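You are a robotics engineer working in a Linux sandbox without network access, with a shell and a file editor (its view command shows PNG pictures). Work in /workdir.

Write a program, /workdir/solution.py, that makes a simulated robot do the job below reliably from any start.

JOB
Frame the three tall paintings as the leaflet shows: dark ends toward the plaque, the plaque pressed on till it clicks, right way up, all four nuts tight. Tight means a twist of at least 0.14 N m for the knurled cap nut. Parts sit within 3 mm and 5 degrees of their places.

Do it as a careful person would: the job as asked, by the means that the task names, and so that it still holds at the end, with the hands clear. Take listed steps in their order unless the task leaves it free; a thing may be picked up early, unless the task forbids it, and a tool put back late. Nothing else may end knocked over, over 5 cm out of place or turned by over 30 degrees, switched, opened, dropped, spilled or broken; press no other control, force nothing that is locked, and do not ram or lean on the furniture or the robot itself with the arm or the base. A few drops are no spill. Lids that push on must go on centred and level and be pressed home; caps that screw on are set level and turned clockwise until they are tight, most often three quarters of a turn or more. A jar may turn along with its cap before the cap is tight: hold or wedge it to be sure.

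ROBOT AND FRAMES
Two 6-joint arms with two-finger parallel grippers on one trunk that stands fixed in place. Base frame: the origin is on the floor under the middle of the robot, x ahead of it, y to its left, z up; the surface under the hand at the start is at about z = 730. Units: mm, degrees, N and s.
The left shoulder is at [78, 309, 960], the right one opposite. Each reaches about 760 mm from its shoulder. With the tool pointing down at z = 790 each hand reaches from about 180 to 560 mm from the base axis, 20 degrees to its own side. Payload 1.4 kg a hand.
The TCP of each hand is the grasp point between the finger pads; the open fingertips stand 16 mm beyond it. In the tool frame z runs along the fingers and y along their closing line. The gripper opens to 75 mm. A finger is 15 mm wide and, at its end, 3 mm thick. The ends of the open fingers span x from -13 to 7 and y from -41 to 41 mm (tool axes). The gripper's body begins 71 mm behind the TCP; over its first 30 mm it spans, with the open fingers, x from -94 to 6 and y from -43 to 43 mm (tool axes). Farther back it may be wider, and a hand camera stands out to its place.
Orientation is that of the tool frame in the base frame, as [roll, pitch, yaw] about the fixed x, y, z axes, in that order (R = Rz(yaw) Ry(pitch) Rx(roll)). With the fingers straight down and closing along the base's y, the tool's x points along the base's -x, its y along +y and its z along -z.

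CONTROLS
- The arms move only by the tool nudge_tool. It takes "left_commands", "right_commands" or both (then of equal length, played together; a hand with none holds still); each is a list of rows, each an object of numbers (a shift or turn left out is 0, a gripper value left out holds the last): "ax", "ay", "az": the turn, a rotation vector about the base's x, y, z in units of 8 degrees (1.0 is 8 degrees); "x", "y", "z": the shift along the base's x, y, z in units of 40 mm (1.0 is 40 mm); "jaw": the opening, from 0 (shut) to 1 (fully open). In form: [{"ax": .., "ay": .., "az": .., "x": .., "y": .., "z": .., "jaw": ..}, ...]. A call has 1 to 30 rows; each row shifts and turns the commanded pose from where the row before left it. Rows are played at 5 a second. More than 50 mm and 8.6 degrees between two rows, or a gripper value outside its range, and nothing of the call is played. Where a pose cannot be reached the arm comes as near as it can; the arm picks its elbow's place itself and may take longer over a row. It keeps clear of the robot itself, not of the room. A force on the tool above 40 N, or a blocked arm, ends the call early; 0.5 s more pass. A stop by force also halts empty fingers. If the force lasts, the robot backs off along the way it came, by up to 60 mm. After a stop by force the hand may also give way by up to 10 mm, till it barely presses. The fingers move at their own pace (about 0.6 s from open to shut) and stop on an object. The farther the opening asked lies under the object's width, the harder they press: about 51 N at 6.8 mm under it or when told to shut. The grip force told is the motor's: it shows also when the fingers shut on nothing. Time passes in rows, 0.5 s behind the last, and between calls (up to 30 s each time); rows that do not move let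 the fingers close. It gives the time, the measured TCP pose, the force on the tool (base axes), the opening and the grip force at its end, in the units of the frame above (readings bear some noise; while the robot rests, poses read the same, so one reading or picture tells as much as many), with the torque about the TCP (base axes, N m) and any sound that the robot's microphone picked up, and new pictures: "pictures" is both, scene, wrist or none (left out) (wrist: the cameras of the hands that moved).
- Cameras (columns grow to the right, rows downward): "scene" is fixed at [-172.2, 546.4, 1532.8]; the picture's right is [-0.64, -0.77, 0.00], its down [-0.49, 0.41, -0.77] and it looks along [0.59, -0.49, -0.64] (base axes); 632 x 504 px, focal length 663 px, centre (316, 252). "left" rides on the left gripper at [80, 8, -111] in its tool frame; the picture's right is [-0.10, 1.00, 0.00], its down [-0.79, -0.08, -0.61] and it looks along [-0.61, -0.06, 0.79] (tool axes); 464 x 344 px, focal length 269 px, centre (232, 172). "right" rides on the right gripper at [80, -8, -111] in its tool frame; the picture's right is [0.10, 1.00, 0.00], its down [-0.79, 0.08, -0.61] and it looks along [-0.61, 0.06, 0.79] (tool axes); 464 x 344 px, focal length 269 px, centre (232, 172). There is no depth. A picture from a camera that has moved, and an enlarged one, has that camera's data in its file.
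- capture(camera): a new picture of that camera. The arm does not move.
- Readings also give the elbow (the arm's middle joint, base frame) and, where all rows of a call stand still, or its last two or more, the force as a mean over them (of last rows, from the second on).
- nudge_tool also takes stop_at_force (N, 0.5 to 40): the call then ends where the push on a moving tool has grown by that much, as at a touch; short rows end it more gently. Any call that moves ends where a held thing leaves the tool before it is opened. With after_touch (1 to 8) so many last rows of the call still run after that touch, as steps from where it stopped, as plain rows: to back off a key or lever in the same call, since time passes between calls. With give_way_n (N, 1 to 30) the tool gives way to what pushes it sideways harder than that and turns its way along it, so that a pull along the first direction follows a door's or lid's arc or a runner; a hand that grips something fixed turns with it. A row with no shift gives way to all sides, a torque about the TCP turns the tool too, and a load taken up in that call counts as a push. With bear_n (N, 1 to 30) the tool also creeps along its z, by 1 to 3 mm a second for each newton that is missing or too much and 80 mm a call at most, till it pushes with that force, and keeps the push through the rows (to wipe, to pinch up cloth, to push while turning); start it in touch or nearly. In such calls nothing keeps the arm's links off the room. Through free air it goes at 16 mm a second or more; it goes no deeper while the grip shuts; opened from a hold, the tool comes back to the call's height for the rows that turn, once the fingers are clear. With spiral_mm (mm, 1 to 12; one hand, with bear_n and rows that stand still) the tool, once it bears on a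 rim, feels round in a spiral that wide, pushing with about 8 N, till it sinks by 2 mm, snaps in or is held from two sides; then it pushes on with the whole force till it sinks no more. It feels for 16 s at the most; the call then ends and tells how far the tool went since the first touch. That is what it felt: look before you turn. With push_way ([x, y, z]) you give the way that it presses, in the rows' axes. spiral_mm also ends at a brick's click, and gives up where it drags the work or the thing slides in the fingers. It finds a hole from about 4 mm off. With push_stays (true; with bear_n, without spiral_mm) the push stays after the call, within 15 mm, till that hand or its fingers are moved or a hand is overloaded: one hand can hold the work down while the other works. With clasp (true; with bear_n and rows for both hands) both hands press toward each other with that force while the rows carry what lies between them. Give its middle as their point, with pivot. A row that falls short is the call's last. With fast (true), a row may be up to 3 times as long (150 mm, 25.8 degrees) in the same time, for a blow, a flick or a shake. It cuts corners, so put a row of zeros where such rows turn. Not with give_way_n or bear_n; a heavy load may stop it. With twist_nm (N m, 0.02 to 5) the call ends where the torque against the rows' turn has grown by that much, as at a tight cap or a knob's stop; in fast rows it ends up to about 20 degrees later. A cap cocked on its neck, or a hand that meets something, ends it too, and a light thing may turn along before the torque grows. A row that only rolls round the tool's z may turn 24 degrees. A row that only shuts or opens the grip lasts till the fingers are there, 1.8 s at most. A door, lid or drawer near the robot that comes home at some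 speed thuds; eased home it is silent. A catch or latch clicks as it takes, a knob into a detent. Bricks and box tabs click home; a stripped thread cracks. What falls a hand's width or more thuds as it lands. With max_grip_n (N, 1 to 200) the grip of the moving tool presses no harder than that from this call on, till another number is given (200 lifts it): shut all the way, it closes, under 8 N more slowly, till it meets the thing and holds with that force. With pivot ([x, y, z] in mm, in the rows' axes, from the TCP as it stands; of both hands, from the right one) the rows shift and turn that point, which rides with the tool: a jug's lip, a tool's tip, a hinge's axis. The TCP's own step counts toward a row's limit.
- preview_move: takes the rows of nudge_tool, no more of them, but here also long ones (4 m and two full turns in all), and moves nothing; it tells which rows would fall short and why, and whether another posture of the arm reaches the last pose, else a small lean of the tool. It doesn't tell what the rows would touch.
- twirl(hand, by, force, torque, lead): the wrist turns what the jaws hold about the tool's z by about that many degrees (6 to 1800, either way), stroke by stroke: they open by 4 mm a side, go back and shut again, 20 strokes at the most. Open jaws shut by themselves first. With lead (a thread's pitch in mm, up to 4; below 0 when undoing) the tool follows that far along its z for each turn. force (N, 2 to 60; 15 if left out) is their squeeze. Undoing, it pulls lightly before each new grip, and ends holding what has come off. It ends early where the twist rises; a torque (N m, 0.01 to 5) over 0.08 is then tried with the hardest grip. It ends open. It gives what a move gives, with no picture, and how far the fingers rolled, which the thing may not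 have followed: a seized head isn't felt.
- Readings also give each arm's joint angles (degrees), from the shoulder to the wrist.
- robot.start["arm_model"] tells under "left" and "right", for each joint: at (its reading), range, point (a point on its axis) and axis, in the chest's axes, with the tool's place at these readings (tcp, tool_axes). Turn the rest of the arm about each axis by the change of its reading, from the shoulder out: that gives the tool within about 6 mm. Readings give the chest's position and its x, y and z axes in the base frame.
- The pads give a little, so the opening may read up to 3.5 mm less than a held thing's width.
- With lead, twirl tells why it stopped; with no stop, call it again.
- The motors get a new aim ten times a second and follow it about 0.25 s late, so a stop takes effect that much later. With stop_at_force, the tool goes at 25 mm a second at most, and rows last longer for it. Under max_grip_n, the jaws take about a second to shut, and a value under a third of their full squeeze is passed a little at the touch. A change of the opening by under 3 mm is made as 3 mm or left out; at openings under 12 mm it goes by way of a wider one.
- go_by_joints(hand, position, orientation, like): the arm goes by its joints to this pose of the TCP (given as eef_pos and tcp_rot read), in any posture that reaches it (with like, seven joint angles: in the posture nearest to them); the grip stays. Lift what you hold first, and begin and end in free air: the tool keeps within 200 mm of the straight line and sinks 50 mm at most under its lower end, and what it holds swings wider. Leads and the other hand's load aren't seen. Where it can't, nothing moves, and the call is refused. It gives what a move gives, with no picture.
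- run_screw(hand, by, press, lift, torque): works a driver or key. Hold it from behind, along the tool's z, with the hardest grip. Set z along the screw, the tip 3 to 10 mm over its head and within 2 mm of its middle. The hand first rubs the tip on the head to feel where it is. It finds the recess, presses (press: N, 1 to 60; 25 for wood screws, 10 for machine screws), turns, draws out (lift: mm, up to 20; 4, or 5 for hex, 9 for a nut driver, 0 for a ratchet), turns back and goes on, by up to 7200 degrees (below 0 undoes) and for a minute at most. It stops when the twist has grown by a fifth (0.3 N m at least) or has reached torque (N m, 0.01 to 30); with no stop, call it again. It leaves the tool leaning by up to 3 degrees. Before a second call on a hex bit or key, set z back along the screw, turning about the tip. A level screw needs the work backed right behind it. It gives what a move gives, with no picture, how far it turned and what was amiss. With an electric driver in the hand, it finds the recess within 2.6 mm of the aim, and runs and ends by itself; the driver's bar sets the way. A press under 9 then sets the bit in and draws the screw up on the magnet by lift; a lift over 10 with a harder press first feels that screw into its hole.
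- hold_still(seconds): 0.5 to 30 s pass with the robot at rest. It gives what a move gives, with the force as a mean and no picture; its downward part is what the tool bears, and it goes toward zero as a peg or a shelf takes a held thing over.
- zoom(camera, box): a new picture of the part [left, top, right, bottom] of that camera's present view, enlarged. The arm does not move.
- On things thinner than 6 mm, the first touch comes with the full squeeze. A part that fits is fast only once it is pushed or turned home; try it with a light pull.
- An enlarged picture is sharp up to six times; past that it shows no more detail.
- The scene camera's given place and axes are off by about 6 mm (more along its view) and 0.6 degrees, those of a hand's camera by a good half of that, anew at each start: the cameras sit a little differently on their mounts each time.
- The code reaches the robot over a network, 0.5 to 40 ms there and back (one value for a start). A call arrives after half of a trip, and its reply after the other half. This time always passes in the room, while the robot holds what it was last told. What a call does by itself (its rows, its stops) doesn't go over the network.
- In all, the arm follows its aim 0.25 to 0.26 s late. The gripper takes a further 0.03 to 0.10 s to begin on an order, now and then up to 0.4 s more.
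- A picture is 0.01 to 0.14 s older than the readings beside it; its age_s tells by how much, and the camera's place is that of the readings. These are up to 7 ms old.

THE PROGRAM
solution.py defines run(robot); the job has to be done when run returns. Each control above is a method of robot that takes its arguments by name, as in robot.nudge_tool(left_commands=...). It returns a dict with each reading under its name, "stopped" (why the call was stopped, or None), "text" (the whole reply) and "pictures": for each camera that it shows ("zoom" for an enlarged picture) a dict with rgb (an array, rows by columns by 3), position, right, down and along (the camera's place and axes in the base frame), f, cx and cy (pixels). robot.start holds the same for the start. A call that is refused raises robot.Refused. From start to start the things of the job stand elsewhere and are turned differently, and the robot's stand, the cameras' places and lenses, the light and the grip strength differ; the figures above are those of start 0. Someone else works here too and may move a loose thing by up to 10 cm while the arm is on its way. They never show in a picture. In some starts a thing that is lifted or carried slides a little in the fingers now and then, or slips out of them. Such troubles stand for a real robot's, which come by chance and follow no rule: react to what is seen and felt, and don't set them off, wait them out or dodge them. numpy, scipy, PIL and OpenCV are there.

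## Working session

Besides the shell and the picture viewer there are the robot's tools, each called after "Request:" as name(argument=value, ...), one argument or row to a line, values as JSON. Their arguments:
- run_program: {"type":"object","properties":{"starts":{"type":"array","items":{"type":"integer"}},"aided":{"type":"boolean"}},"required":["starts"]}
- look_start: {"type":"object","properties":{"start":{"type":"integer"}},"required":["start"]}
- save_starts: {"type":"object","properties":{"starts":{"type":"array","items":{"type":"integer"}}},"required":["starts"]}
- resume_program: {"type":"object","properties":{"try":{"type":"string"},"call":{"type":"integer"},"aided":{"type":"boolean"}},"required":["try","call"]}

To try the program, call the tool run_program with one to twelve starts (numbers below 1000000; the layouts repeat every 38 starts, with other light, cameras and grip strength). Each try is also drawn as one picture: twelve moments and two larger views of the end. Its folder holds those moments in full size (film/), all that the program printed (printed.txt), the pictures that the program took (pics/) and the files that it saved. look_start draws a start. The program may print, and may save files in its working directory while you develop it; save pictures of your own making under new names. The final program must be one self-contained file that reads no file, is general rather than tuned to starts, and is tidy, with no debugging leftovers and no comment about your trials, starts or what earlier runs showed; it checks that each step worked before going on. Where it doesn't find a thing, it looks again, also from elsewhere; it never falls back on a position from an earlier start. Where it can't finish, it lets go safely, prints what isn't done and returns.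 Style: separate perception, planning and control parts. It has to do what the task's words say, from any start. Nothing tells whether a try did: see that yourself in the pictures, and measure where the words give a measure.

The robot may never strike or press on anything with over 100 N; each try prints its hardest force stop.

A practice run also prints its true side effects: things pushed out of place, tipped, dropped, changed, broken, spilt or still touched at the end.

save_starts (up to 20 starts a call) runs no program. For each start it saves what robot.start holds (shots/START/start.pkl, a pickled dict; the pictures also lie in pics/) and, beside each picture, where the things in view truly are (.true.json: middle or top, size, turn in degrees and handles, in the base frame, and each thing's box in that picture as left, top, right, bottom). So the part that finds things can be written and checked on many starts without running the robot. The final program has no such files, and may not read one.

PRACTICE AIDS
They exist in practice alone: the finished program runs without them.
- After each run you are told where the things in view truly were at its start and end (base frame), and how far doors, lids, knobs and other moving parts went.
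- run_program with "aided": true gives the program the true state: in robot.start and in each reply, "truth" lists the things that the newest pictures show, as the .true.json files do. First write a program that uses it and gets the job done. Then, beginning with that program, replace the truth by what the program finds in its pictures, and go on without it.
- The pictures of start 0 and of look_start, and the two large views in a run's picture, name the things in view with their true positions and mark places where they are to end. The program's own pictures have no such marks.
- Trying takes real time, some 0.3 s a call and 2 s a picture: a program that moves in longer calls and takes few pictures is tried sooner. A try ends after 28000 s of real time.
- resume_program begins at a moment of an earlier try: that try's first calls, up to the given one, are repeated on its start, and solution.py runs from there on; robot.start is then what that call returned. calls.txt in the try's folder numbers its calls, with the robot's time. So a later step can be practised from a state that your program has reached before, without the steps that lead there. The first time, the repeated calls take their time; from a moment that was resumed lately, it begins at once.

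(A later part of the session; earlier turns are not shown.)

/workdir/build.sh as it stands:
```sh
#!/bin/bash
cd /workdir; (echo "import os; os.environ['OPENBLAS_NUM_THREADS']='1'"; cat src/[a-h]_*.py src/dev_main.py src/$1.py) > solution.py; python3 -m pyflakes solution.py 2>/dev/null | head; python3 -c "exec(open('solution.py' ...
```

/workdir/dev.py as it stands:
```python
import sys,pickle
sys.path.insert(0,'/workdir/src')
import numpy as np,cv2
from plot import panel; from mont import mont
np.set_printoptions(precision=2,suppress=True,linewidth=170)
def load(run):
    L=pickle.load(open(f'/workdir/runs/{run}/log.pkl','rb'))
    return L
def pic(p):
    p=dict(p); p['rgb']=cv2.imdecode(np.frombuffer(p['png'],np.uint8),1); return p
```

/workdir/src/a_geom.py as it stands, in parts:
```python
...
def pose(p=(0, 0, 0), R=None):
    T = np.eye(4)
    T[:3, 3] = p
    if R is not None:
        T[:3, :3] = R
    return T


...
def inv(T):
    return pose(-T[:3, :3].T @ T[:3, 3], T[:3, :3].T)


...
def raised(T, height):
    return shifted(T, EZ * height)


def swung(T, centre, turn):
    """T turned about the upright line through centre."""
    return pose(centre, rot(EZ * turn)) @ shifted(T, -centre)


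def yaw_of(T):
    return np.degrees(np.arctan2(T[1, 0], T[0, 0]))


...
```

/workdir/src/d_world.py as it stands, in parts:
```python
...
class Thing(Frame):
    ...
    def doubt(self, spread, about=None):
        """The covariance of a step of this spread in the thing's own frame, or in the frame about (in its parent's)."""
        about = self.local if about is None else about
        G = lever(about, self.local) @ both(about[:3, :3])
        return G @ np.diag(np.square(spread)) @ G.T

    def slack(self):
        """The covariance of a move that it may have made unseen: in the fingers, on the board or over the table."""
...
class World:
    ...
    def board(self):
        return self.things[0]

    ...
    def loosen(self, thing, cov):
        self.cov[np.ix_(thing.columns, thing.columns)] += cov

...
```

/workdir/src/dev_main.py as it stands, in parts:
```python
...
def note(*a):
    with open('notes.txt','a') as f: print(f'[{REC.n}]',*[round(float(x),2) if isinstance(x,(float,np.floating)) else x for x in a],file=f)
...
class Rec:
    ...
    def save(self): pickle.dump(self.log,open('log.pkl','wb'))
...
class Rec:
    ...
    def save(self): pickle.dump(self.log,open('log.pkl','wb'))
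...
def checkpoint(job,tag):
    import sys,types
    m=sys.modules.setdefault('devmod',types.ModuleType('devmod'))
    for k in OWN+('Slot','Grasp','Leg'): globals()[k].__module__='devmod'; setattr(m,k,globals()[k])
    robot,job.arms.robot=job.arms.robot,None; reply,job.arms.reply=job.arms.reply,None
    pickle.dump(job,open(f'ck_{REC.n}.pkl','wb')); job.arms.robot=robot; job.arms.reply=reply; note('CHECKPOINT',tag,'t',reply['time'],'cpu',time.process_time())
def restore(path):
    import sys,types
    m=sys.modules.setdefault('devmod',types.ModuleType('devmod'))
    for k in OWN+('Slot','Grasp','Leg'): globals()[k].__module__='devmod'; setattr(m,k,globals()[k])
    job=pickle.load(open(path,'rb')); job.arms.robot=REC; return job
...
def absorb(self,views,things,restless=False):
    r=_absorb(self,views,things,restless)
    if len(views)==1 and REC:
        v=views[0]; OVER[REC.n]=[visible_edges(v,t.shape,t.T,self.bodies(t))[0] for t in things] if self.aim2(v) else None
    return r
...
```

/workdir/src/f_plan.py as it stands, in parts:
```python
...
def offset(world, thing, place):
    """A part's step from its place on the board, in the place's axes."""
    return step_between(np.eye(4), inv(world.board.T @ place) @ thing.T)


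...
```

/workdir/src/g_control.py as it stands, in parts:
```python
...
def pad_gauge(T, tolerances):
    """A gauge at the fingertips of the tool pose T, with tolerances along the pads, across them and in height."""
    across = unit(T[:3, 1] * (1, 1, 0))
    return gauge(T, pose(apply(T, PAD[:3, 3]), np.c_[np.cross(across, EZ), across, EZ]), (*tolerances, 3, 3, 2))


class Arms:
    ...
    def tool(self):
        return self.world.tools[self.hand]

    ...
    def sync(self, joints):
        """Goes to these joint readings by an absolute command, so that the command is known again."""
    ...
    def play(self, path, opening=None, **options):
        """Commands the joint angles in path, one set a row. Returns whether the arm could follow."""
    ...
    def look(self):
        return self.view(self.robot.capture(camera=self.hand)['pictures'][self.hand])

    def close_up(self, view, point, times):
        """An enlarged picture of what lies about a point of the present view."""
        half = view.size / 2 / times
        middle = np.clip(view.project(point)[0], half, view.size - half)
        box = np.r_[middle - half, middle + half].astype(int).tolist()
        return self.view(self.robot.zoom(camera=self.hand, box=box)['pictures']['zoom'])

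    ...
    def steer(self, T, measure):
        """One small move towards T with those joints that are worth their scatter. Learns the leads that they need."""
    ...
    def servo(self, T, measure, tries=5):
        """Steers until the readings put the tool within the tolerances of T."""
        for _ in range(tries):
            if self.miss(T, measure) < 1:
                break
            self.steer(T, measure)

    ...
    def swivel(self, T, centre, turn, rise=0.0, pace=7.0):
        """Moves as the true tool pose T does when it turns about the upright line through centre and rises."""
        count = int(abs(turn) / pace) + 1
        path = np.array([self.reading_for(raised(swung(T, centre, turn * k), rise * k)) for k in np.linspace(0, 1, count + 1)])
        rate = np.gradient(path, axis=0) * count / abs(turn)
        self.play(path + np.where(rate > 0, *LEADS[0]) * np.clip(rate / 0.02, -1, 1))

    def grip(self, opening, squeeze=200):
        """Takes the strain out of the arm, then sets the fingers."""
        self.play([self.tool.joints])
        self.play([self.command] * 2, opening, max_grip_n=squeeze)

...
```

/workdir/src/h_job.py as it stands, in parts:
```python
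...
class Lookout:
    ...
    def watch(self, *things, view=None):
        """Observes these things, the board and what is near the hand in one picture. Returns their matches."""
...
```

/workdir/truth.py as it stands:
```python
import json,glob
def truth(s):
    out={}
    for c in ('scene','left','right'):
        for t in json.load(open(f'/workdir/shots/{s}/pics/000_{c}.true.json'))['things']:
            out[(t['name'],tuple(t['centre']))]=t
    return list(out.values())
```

Request:
resume_program(
  try="021_start12",
  call=858,
)

```text
start 12: the program ran to its end; ended at 1310 s after 160 calls; force stops 0; side effects: none; picture: runs/023_start12/film.png
truly, at the start (base frame, mm): frame back board middle [449.0, -76.0, 752.0], turned -86.0 degrees; mounting cleat middle [352.0, -268.0, 745.0], turned -90.0 degrees; tall orange painting middle [500.0, -360.0, 746.0], turned -90.0 degrees; mounting cleat middle [352.0, -334.0, 745.0], turned -90.0 degrees; tall pink painting middle [500.0, -442.0, 746.0], turned -90.0 degrees; mounting cleat middle [352.0, -400.0, 745.0], turned -90.0 degrees; tall blue painting middle [500.0, -278.0, 746.0], turned -90.0 degrees; long frame rail middle [440.0, 317.0, 750.0], turned -3.0 degrees; short frame rail middle [434.0, 222.0, 750.0], turned -3.0 degrees; long frame rail middle [437.0, 269.0, 750.0], turned -3.0 degrees; short frame rail middle [432.0, 174.0, 750.0], turned -3.0 degrees; title plaque middle [352.0, -458.0, 745.0], turned 0.0 degrees; knurled cap nut middle [264.0, 120.0, 738.0], turned -90.0 degrees; knurled cap nut middle [394.0, 130.0, 746.0], turned -66.0 degrees; knurled cap nut middle [466.0, 82.0, 746.0], turned 172.0 degrees; knurled cap nut middle [509.0, 112.0,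 746.0], turned -93.0 degrees
truly, at the end (base frame, mm): frame back board middle [396.0, -63.0, 752.0], turned -86.0 degrees; tall orange painting middle [401.0, 2.0, 755.0], turned -87.0 degrees; tall pink painting middle [405.0, -63.0, 755.0], turned -86.0 degrees; tall blue painting middle [411.0, -126.0, 755.0], turned -85.0 degrees; long frame rail middle [306.0, -69.0, 753.0], turned -86.0 degrees; short frame rail middle [389.0, 47.0, 753.0], turned 4.0 degrees; long frame rail middle [486.0, -56.0, 753.0], turned -86.0 degrees; short frame rail middle [404.0, -172.0, 753.0], turned 4.0 degrees; title plaque middle [331.0, -68.0, 748.0], turned -86.0 degrees; knurled cap nut middle [298.0, 40.0, 775.0], turned 168.0 degrees; knurled cap nut middle [394.0, 130.0, 746.0], turned -66.0 degrees; knurled cap nut middle [509.0, 112.0, 746.0], turned -93.0 degrees; frame rail board middle [434.0, 212.0, 734.0], turned -93.0 degrees; canvas board middle [430.0, -360.0, 734.0], turned -90.0 degrees; frame leaflet middle [715.0, -118.0, 863.0], turned -89.0 degrees; red tea towel middle [677.0, -515.0, 748.0], its own corners [[714.0, -479.0, 731.0], [626.0, -446.0, 754.0], [590.0, -487.0, 733.0], [682.0, -644.0, 731.0]], 33% lying open
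```

```bash
cd /workdir && cat runs/023_start12/notes.txt | grep -v -E 'zoom|steer'| cut -c1-170 | head -40
```

```text
[862] stroke 110 [-2.37 -2.42 -2.68] [ 0.14 -1.55  0.92 -0.63  0.2  -2.68] [-0.08, 0.07, 0.1] 18.1 20.2
[866] first 0.61 None [-0.13  0.24  6.44 -0.02 -0.36] tool [ 1.05 -0.1  18.93] board [398.38 -60.62] -84.57
[869] left 190 0.0
[875] before 0.53 0.73 [ 0.09  0.22  6.58 -0.17  0.18] tool [-2.67 -0.02 33.9 ] board [398.26 -60.94] -84.69
[883] stroke 190 [-2.75 -2.62 -2.62 -2.68] [-0.41 -1.38  0.72 -0.5  -0.22 -2.68] [0.13, 0.0, 0.08] 18.3 17.7
[887] after 0.58 0.67 [ 0.03  0.26  6.48 -0.11 -0.1 ] tool [ 1.18  1.27 19.18] board [397.95 -61.47] -84.91
[891] CHECKPOINT stroke t 1122.8 cpu 1.75
[893] before 0.56 0.76 [ 0.11  0.24  6.51 -0.2   0.42] tool [-3.64 -2.58 26.53] board [397.62 -61.3 ] -84.84
[900] stroke 190 [-3.06 -2.83 -2.72 -3.  ] [-0.28 -1.64  0.96 -0.66 -0.22 -3.  ] [-0.04, -0.14, 0.07] 17.8 16.8
[904] after 0.61 0.74 [0.09 0.22 6.23 0.07 0.09] tool [ 0.49  0.2  18.87] board [397.84 -61.08] -84.87
[908] CHECKPOINT stroke t 1147.6 cpu 2.13
[910] before 0.51 0.72 [0.06 0.22 5.88 0.08 0.53] tool [-2.64 -1.31 25.64] board [397.55 -61.64] -84.79
[918] stroke 190 [-1.9  -2.67 -1.96 -3.01] [-0.32 -1.46  0.75 -0.51 -0.34 -3.01] [-0.1, -0.17, 0.09] 17.0 16.5
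[922] after 0.56 0.74 [0.04 0.22 5.33 0.15 0.17] tool [ 0.79  0.75 20.29] board [398.  -61.3] -84.89
[926] CHECKPOINT stroke t 1174.1 cpu 2.52
[928] before 0.52 0.71 [0.1  0.18 5.2  0.02 0.46] tool [-4.33 -1.6  26.33] board [398.02 -61.  ] -84.84
[938] stroke 190 [-2.02 -1.97 -2.67 -2.75] [-0.22 -1.2   0.46 -0.19  0.01 -2.75] [0.11, 0.08, 0.1] 17.0 17.8
[942] after 0.6 0.72 [0.1  0.18 5.18 0.25 0.21] tool [ 0.04  0.5  19.45] board [397.62 -61.5 ] -84.79
[946] CHECKPOINT stroke t 1203.7 cpu 2.87
[948] before 0.61 0.71 [0.1  0.13 5.01 0.22 0.42] tool [-4.   -2.88 27.81] board [397.66 -61.23] -84.86
[956] stroke 190 [-2.92 -2.57 -2.68 -2.84] [-0.37 -1.47  0.88 -0.75  0.12 -2.84] [0.04, -0.12, 0.05] 17.2 17.5
[960] after 0.6 0.8 [0.16 0.08 4.43 0.35 0.16] tool [ 1.41  0.99 19.67] board [397.95 -60.93] -84.87
[964] CHECKPOINT stroke t 1229.8 cpu 3.23
[966] before 0.51 0.71 [0.18 0.06 4.19 0.25 0.38] tool [-2.16 -0.61 26.26] board [397.82 -60.78] -84.91
[974] stroke 190 [-2.74 -2.73 -2.71 -1.56] [-0.2  -1.15  0.36 -0.2   0.45 -1.56] [-0.05, -0.01, 0.1] 17.2 18.0
[978] after 0.69 0.69 [0.16 0.05 3.92 0.42 0.17] tool [-0.46  0.11 19.06] board [397.38 -61.12] -84.88
[982] CHECKPOINT stroke t 1256.5 cpu 3.72
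[984] before 0.54 0.69 [0.12 0.02 3.74 0.38 0.4 ] tool [-1.97 -1.49 26.17] board [397.49 -61.14] -84.91
[991] stroke 190 [-2.84 -2.7  -3.01 -2.94] [-0.29 -1.46  0.79 -0.47  0.18 -2.94] [-0.03, -0.09, 0.06] 17.0 17.0
[995] after 0.63 0.72 [0.15 0.04 3.41 0.48 0.14] tool [ 0.34  0.34 19.94] board [397.57 -61.31] -84.96
[999] CHECKPOINT stroke t 1281.3 cpu 4.19
[1001] before 0.49 0.77 [0.16 0.01 3.15 0.39 0.37] tool [-3.61 -2.51 25.85] board [397.35 -61.18] -84.96
[1010] stroke 190 [-2.97 -2.77 -2.58 -2.95] [-0.22 -1.25  0.52 -0.1  -0.09 -2.95] [0.01, -0.02, 0.09] 17.0 15.6
[1014] after 0.61 0.72 [0.2  0.04 2.97 0.38 0.15] tool [-0.34  0.44 19.65] board [397.24 -61.32] -84.88
[1018] CHECKPOINT stroke t 1309.8 cpu 4.61
```

```bash
cd /workdir && cat > src/exp16.py <<'E'
def run(robot):
    global REC,JOB
    REC=Rec(robot,1018)
    try:
        JOB=job=restore('/workdir/runs/023_start12/ck_1018.pkl');arms=job.arms;W=job.world;place=job.fitter.place;F=job.fitter
        nut=[t for t in W.things if t.kind=='nut' and t.parent is W.board][0];local,turn=pickle.load(open('/workdir/runs/023_start12/g.pkl','rb'))
        def report(tag):
            W.loosen(nut,nut.doubt((.1,.1,.5,.3,.3,0)));W.loosen(W.board,W.board.slack()*.02)
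            v=arms.look();m=job.lookout.watch(nut,W.board,view=v);W.absorb([arms.close_up(v,nut.middle,3)],[nut])
            if tag=='after':note(tag,*m,offset(W,nut,place)[2],'tool',(inv(nut.T)@arms.tool.T)[:3,3],'board',W.board.T[:2,3],yaw_of(W.board.T))
        def stroke(turn):
            T,c=arms.tool.T,(W.board.T@place)[:3,3];n=int(turn/32)+1;out=[]
            for k in range(n):
                arms.swivel(raised(swung(T,c,-turn*k/n),-turn*k/n/360),c,-turn/n,-turn/n/360)
                arms.play([arms.command]*3)
                out.append((arms.tool.lag[5],arms.reply['left_moment'][2]))
            note('stroke',*np.array(out).T,arms.opening,arms.reply['left_gripper_force'])
        goal=lambda h: raised(W.board.T@pose(nut.local[:3,3],place[:3,:3]),h)@local
        for k in range(8):
            report('before')
            arms.servo(goal(2),pad_gauge(goal(0),(1.5,2,1.5)))
            arms.grip(0,20)
            stroke(turn)
            arms.grip(35);report('after')
            if abs(yaw_of(W.board.T)+85)>5:break
            T=arms.tool.T;arms.steer(raised(T,6),pad_gauge(T,(2,2,3)))
            arms.swivel(swung(goal(7),nut.T[:3,3],-turn),nut.T[:3,3],turn)
            arms.sync(arms.command)
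            checkpoint(job,'stroke')
    except BaseException: note(traceback.format_exc())
    REC.save()
E
./build.sh exp16
```

```text
(no output)
```

Request:
resume_program(
  try="023_start12",
  call=1018,
)

```text
start 12: the program ran to its end; ended at 1592 s after 209 calls; force stops 0; side effects: none; picture: runs/024_start12/film.png
truly, at the start (base frame, mm): frame back board middle [449.0, -76.0, 752.0], turned -86.0 degrees; mounting cleat middle [352.0, -268.0, 745.0], turned -90.0 degrees; tall orange painting middle [500.0, -360.0, 746.0], turned -90.0 degrees; mounting cleat middle [352.0, -334.0, 745.0], turned -90.0 degrees; tall pink painting middle [500.0, -442.0, 746.0], turned -90.0 degrees; mounting cleat middle [352.0, -400.0, 745.0], turned -90.0 degrees; tall blue painting middle [500.0, -278.0, 746.0], turned -90.0 degrees; long frame rail middle [440.0, 317.0, 750.0], turned -3.0 degrees; short frame rail middle [434.0, 222.0, 750.0], turned -3.0 degrees; long frame rail middle [437.0, 269.0, 750.0], turned -3.0 degrees; short frame rail middle [432.0, 174.0, 750.0], turned -3.0 degrees; title plaque middle [352.0, -458.0, 745.0], turned 0.0 degrees; knurled cap nut middle [264.0, 120.0, 738.0], turned -90.0 degrees; knurled cap nut middle [394.0, 130.0, 746.0], turned -66.0 degrees; knurled cap nut middle [466.0, 82.0, 746.0], turned 172.0 degrees; knurled cap nut middle [509.0, 112.0, 746.0], turned -93.0 degrees
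truly, at the end (base frame, mm): frame back board middle [397.0, -62.0, 752.0], turned -86.0 degrees; tall orange painting middle [402.0, 2.0, 755.0], turned -87.0 degrees; tall pink painting middle [406.0, -62.0, 755.0], turned -86.0 degrees; tall blue painting middle [411.0, -126.0, 755.0], turned -85.0 degrees; long frame rail middle [307.0, -69.0, 753.0], turned -86.0 degrees; short frame rail middle [390.0, 47.0, 753.0], turned 4.0 degrees; long frame rail middle [487.0, -57.0, 753.0], turned -86.0 degrees; short frame rail middle [404.0, -172.0, 753.0], turned 4.0 degrees; title plaque middle [331.0, -67.0, 748.0], turned -87.0 degrees; knurled cap nut middle [300.0, 41.0, 773.0], turned -88.0 degrees; knurled cap nut middle [394.0, 130.0, 746.0], turned -66.0 degrees; knurled cap nut middle [509.0, 112.0, 746.0], turned -93.0 degrees; frame rail board middle [434.0, 212.0, 734.0], turned -93.0 degrees; canvas board middle [430.0, -360.0, 734.0], turned -90.0 degrees; frame leaflet middle [715.0, -118.0, 863.0], turned -89.0 degrees; red tea towel middle [677.0, -515.0, 748.0], its own corners [[714.0, -479.0, 731.0], [626.0, -446.0, 754.0], [590.0, -487.0, 733.0], [682.0, -644.0, 731.0]], 33% lying open
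```

```bash
cd /workdir && cat runs/024_start12/notes.txt | grep -v -E 'zoom|steer'| cut -c1-170 | head -40; ls runs/024_start12 | head -30; cat runs/024_start12/printed.txt
```

```text
[1036] stroke [-1.03 -0.85 -0.87 -1.02 -1.2  -0.95] [0.09 0.1  0.09 0.09 0.06 0.08] 17.0 16.5
[1040] after 0.63 0.74 2.31 tool [ 0.15  0.31 20.3 ] board [397.25 -61.19] -84.9
[1044] CHECKPOINT stroke t 1344.9 cpu 1.26
[1063] stroke [-0.97 -1.02 -0.81 -0.78 -1.03 -0.79] [0.1  0.11 0.11 0.08 0.09 0.13] 17.0 16.4
[1067] after 0.6 0.77 1.98 tool [ 1.12  0.65 20.8 ] board [397.83 -60.8 ] -85.11
[1071] CHECKPOINT stroke t 1381.2 cpu 1.69
[1089] stroke [-1.05 -0.98 -1.04 -0.97 -1.   -1.01] [0.09 0.08 0.08 0.08 0.06 0.09] 17.0 16.9
[1093] after 0.58 0.74 1.28 tool [ 0.7   0.63 20.44] board [398.67 -60.23] -85.06
[1097] CHECKPOINT stroke t 1416.0 cpu 2.18
[1116] stroke [-1.   -1.53 -1.63 -1.94 -1.11 -1.19] [0.07 0.18 0.16 0.26 0.05 0.15] 18.1 21.9
[1120] after 0.68 0.7 1.01 tool [ 1.21  0.92 20.2 ] board [398.   -60.39] -85.16
[1124] CHECKPOINT stroke t 1452.4 cpu 2.76
[1142] stroke [-1.08 -1.14 -1.59 -1.55 -0.67 -1.72] [0.14 0.14 0.24 0.25 0.08 0.22] 18.1 21.9
[1146] after 0.61 0.76 0.92 tool [ 1.12  0.76 20.14] board [397.98 -60.61] -85.21
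[1150] CHECKPOINT stroke t 1488.2 cpu 3.33
[1168] stroke [-0.76 -1.15 -1.69 -1.33 -1.2  -1.73] [0.09 0.16 0.22 0.19 0.13 0.23] 18.1 23.2
[1172] after 0.59 0.77 0.78 tool [ 0.62  0.62 19.74] board [397.85 -60.9 ] -85.27
[1176] CHECKPOINT stroke t 1523.8 cpu 3.88
[1194] stroke [-0.33 -1.04 -1.6  -1.25 -1.04 -1.74] [0.04 0.13 0.24 0.14 0.14 0.25] 17.8 22.2
[1198] after 0.62 0.78 0.92 tool [ 0.5   0.57 19.66] board [397.64 -60.73] -85.23
[1202] CHECKPOINT stroke t 1559.0 cpu 4.37
[1219] stroke [-0.83 -1.3  -1.55 -0.7  -0.99 -1.67] [0.06 0.21 0.24 0.1  0.15 0.24] 17.8 21.9
[1223] after 0.6 0.77 1.09 tool [ 0.73  0.61 19.54] board [398.07 -60.39] -85.24
[1227] CHECKPOINT stroke t 1592.3 cpu 4.8
calls.txt
ck_1044.pkl
ck_1071.pkl
ck_1097.pkl
ck_1124.pkl
ck_1150.pkl
ck_1176.pkl
ck_1202.pkl
ck_1227.pkl
film
film.png
log.pkl
notes.txt
over.pkl
pics
printed.txt
solution.py
```

```bash
cd /workdir && sed -e 's/Rec(robot,1018)/Rec(robot,1227)/; s#023_start12/ck_1018#024_start12/ck_1227#; s/for k in range(8):/for k in range(2):/; s/arms.grip(0,20)/arms.grip(0,32)/; s/stroke(turn)$/stroke(turn)/; s/int(turn\/32)/int(turn\/16)/' src/exp16.py > src/exp17.py && ./build.sh exp17
```

```text
(no output)
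```

Request:
resume_program(
  try="024_start12",
  call=1227,
)

```text
start 12: the program ran to its end; ended at 1684 s after 75 calls; force stops 0; side effects: none; picture: runs/025_start12/film.png
truly, at the start (base frame, mm): frame back board middle [449.0, -76.0, 752.0], turned -86.0 degrees; mounting cleat middle [352.0, -268.0, 745.0], turned -90.0 degrees; tall orange painting middle [500.0, -360.0, 746.0], turned -90.0 degrees; mounting cleat middle [352.0, -334.0, 745.0], turned -90.0 degrees; tall pink painting middle [500.0, -442.0, 746.0], turned -90.0 degrees; mounting cleat middle [352.0, -400.0, 745.0], turned -90.0 degrees; tall blue painting middle [500.0, -278.0, 746.0], turned -90.0 degrees; long frame rail middle [440.0, 317.0, 750.0], turned -3.0 degrees; short frame rail middle [434.0, 222.0, 750.0], turned -3.0 degrees; long frame rail middle [437.0, 269.0, 750.0], turned -3.0 degrees; short frame rail middle [432.0, 174.0, 750.0], turned -3.0 degrees; title plaque middle [352.0, -458.0, 745.0], turned 0.0 degrees; knurled cap nut middle [264.0, 120.0, 738.0], turned -90.0 degrees; knurled cap nut middle [394.0, 130.0, 746.0], turned -66.0 degrees; knurled cap nut middle [466.0, 82.0, 746.0], turned 172.0 degrees; knurled cap nut middle [509.0, 112.0, 746.0], turned -93.0 degrees
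truly, at the end (base frame, mm): frame back board middle [397.0, -62.0, 752.0], turned -86.0 degrees; tall orange painting middle [403.0, 2.0, 755.0], turned -87.0 degrees; tall pink painting middle [406.0, -62.0, 755.0], turned -86.0 degrees; tall blue painting middle [411.0, -126.0, 755.0], turned -85.0 degrees; long frame rail middle [307.0, -69.0, 753.0], turned -86.0 degrees; short frame rail middle [390.0, 47.0, 753.0], turned 4.0 degrees; long frame rail middle [487.0, -57.0, 753.0], turned -86.0 degrees; short frame rail middle [404.0, -172.0, 753.0], turned 4.0 degrees; title plaque middle [331.0, -67.0, 748.0], turned -87.0 degrees; knurled cap nut middle [300.0, 41.0, 773.0], turned -96.0 degrees; knurled cap nut middle [394.0, 130.0, 746.0], turned -66.0 degrees; knurled cap nut middle [509.0, 112.0, 746.0], turned -93.0 degrees; frame rail board middle [434.0, 212.0, 734.0], turned -93.0 degrees; canvas board middle [430.0, -360.0, 734.0], turned -90.0 degrees; frame leaflet middle [715.0, -118.0, 863.0], turned -89.0 degrees; red tea towel middle [677.0, -515.0, 748.0], its own corners [[714.0, -479.0, 731.0], [626.0, -446.0, 754.0], [590.0, -487.0, 733.0], [682.0, -644.0, 731.0]], 33% lying open
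```

```bash
cd /workdir && cat runs/025_start12/notes.txt | grep -v -E 'zoom|steer'| cut -c1-220 | head -40; sed -i 's/arms.grip(0,32)/arms.grip(0,200)/; s/range(2)/range(1)/' src/exp17.py; ./build.sh exp17
```

```text
[1257] stroke [-1.57 -1.02 -2.7  -1.92 -0.78 -2.61 -1.71 -1.01 -2.45 -1.99 -0.44 -2.57] [0.26 0.04 0.33 0.27 0.04 0.35 0.27 0.02 0.34 0.25 0.03 0.34] 17.4 30.4
[1261] after 0.57 0.81 1.0 tool [ 1.29  0.75 20.7 ] board [398.85 -59.88] -85.21
[1265] CHECKPOINT stroke t 1639.3 cpu 1.21
[1294] stroke [-2.43 -1.3  -1.99 -2.22 -1.09 -2.3  -2.29 -0.89 -2.39 -2.04 -0.69 -2.71] [0.32 0.12 0.27 0.3  0.11 0.33 0.33 0.09 0.36 0.27 0.04 0.35] 17.0 30.2
[1298] after 0.6 0.81 0.93 tool [-0.07  0.24 20.02] board [398.08 -60.52] -85.28
[1302] CHECKPOINT stroke t 1684.4 cpu 1.68
```

Request:
resume_program(
  try="024_start12",
  call=1227,
)

```text
start 12: the program ran to its end; ended at 1637 s after 37 calls; force stops 0; side effects: none; picture: runs/026_start12/film.png
truly, at the start (base frame, mm): frame back board middle [449.0, -76.0, 752.0], turned -86.0 degrees; mounting cleat middle [352.0, -268.0, 745.0], turned -90.0 degrees; tall orange painting middle [500.0, -360.0, 746.0], turned -90.0 degrees; mounting cleat middle [352.0, -334.0, 745.0], turned -90.0 degrees; tall pink painting middle [500.0, -442.0, 746.0], turned -90.0 degrees; mounting cleat middle [352.0, -400.0, 745.0], turned -90.0 degrees; tall blue painting middle [500.0, -278.0, 746.0], turned -90.0 degrees; long frame rail middle [440.0, 317.0, 750.0], turned -3.0 degrees; short frame rail middle [434.0, 222.0, 750.0], turned -3.0 degrees; long frame rail middle [437.0, 269.0, 750.0], turned -3.0 degrees; short frame rail middle [432.0, 174.0, 750.0], turned -3.0 degrees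; title plaque middle [352.0, -458.0, 745.0], turned 0.0 degrees; knurled cap nut middle [264.0, 120.0, 738.0], turned -90.0 degrees; knurled cap nut middle [394.0, 130.0, 746.0], turned -66.0 degrees; knurled cap nut middle [466.0, 82.0, 746.0], turned 172.0 degrees; knurled cap nut middle [509.0, 112.0, 746.0], turned -93.0 degrees
truly, at the end (base frame, mm): frame back board middle [397.0, -62.0, 752.0], turned -88.0 degrees; tall orange painting middle [404.0, 2.0, 755.0], turned -89.0 degrees; tall pink painting middle [406.0, -62.0, 755.0], turned -88.0 degrees; tall blue painting middle [410.0, -126.0, 755.0], turned -86.0 degrees; long frame rail middle [307.0, -66.0, 753.0], turned -88.0 degrees; short frame rail middle [393.0, 47.0, 753.0], turned 2.0 degrees; long frame rail middle [487.0, -59.0, 753.0], turned -88.0 degrees; short frame rail middle [402.0, -172.0, 753.0], turned 2.0 degrees; title plaque middle [331.0, -65.0, 748.0], turned -88.0 degrees; knurled cap nut middle [303.0, 44.0, 773.0], turned -112.0 degrees; knurled cap nut middle [394.0, 130.0, 746.0], turned -66.0 degrees; knurled cap nut middle [466.0, 82.0, 746.0], turned 172.0 degrees; knurled cap nut middle [509.0, 112.0, 746.0], turned -93.0 degrees; frame rail board middle [434.0, 212.0, 734.0], turned -93.0 degrees; canvas board middle [430.0, -360.0, 734.0], turned -90.0 degrees; frame leaflet middle [715.0, -118.0, 863.0], turned -89.0 degrees
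```

```bash
cd /workdir && cat runs/026_start12/notes.txt | grep -v -E 'zoom|steer'| cut -c1-220 | head -40
```

```text
[1256] stroke [-3.47 -3.18 -1.03 -3.96 -3.2  -0.87 -3.42 -2.84 -0.78 -3.75 -2.9  -0.85] [0.59 0.44 0.07 0.61 0.51 0.13 0.58 0.46 0.11 0.57 0.45 0.1 ] 17.2 59.8
[1260] after 0.62 0.76 0.64 tool [ 0.48  0.38 21.12] board [398.51 -60.08] -86.52
[1264] CHECKPOINT stroke t 1636.9 cpu 0.91
```

```bash
cd /workdir
cat an26.py; cat devp.py
```

```text
# offline planner check on the surveyed worlds
from devp import *
import sys
def lean_of(g):return round(np.degrees(np.arcsin(g.local[2,0])))
for s in [int(a) for a in sys.argv[1:]] or SET:
    W=pickle.load(open(f'/tmp/F{s}.pkl','rb'));W.fixtures={k:(block_shape(sh.size,1000),T) for k,(sh,T) in W.fixtures.items()};t0=time.time()
    G=working_pose(W);leg=plan_slide(W,G);print(s,'board',W.board.T[:2,3].round(),round(yaw_of(W.board.T)),'->',G[:2,3].round(),round(yaw_of(G)),leg and (leg.grasp.hand[0],lean_of(leg.grasp),round(leg.cost,1)),end=' | ')
    W.board.local=G
    for slot in SLOTS:
        c=[t for t in W.loose_parts() if t.kind==slot.kind]
        if not c:print('none',end=' ');continue
        t=c[0];print(slot.kind[:2],end=':')
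        for k in range(4):
            leg,final=plan_leg(W,t,slot)
            if leg is None:print('FAIL',t.middle.round(),end=' ');break
            print(f'{leg.grasp.hand[0]}{lean_of(leg.grasp)}({leg.cost:.1f})',end=' ' if final else '>')
            if final:break
            t.local=leg.goal if tilt_of(leg.goal)<1 else flat_pose(*leg.goal[:2,3],lowest(t.kind,leg.goal),yaw_of(leg.goal))
        t.parent,t.local=W.board,slot.local
    print('t',round(time.time()-t0))
import os
os.environ['OPENBLAS_NUM_THREADS']='1';os.environ['OMP_NUM_THREADS']='1'
from dev import *
from truth import truth
import time
note=lambda *a:None
for f in ('a_geom','b_shapes','c_track','d_world','e_find','f_plan'):
    if os.path.exists(f'/workdir/src/{f}.py'): exec(compile(open(f'/workdir/src/{f}.py').read(),f'/workdir/src/{f}.py','exec'))
KIND={'frame back board':'board','mounting cleat':'cleat','tall orange painting':'orange painting','tall pink painting':'pink painting','tall blue painting':'blue painting','title plaque':'plaque','long frame rail':'long rail','short frame rail':'short rail','knurled cap nut':'nut'}
SET=[0,1,2,9,14,17,19,27,29,32,34,35]
def survey(s):
    L=load(f'011_start{s}');N=pickle.load(open(f'/workdir/runs/011_start{s}/notes.pkl','rb'))
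    return [View(h,pic(L[n][2]['pictures'][h]),inverse(h,m),inverse(h,c)-inverse(h,m),75,camera_in_tool(h)) for n,t,h,c,m in N if t=='survey']
def true_things(s):
    out=[]
    for t in truth(s%38):
        if t['name'] in KIND:
            k=KIND[t['name']];c=np.array(t['centre']);h=22 if k=='board' else SHAPES[k].size[2]/2
            out.append((k,flat_pose(c[0],c[1],c[2]-h,t['yaw']+(90 if k=='cleat' or 'painting' in k else 0)),t.get('tilt',0)))
    return out
def show(view,bodies,scale=1.5,mask=True):
    im=cv2.resize((255*(view.rgb[...,::-1]/255)**.75).astype(np.uint8),None,fx=scale,fy=scale,interpolation=cv2.INTER_CUBIC)
    for i,(S,T) in enumerate(bodies):
        uv,n,J=visible_edges(view,S,T,bodies[:i]+bodies[i+1:])
        if not len(uv):continue
        o,st=edge_candidates(view,uv,n,3);m=(st*np.exp(-.5*o**2)).max(1)
        for u,k in zip(uv,m): cv2.circle(im,tuple(((u+0.5)*scale*16-8).astype(int)),14,(0,255,0) if k>0.3 else (0,0,255),-1,cv2.LINE_AA,4)
    if mask: cv2.drawContours(im,[(c*scale).astype(int) for c in cv2.findContours(1-view.clear,0,1)[0]],-1,(255,255,0),1)
    return im
```

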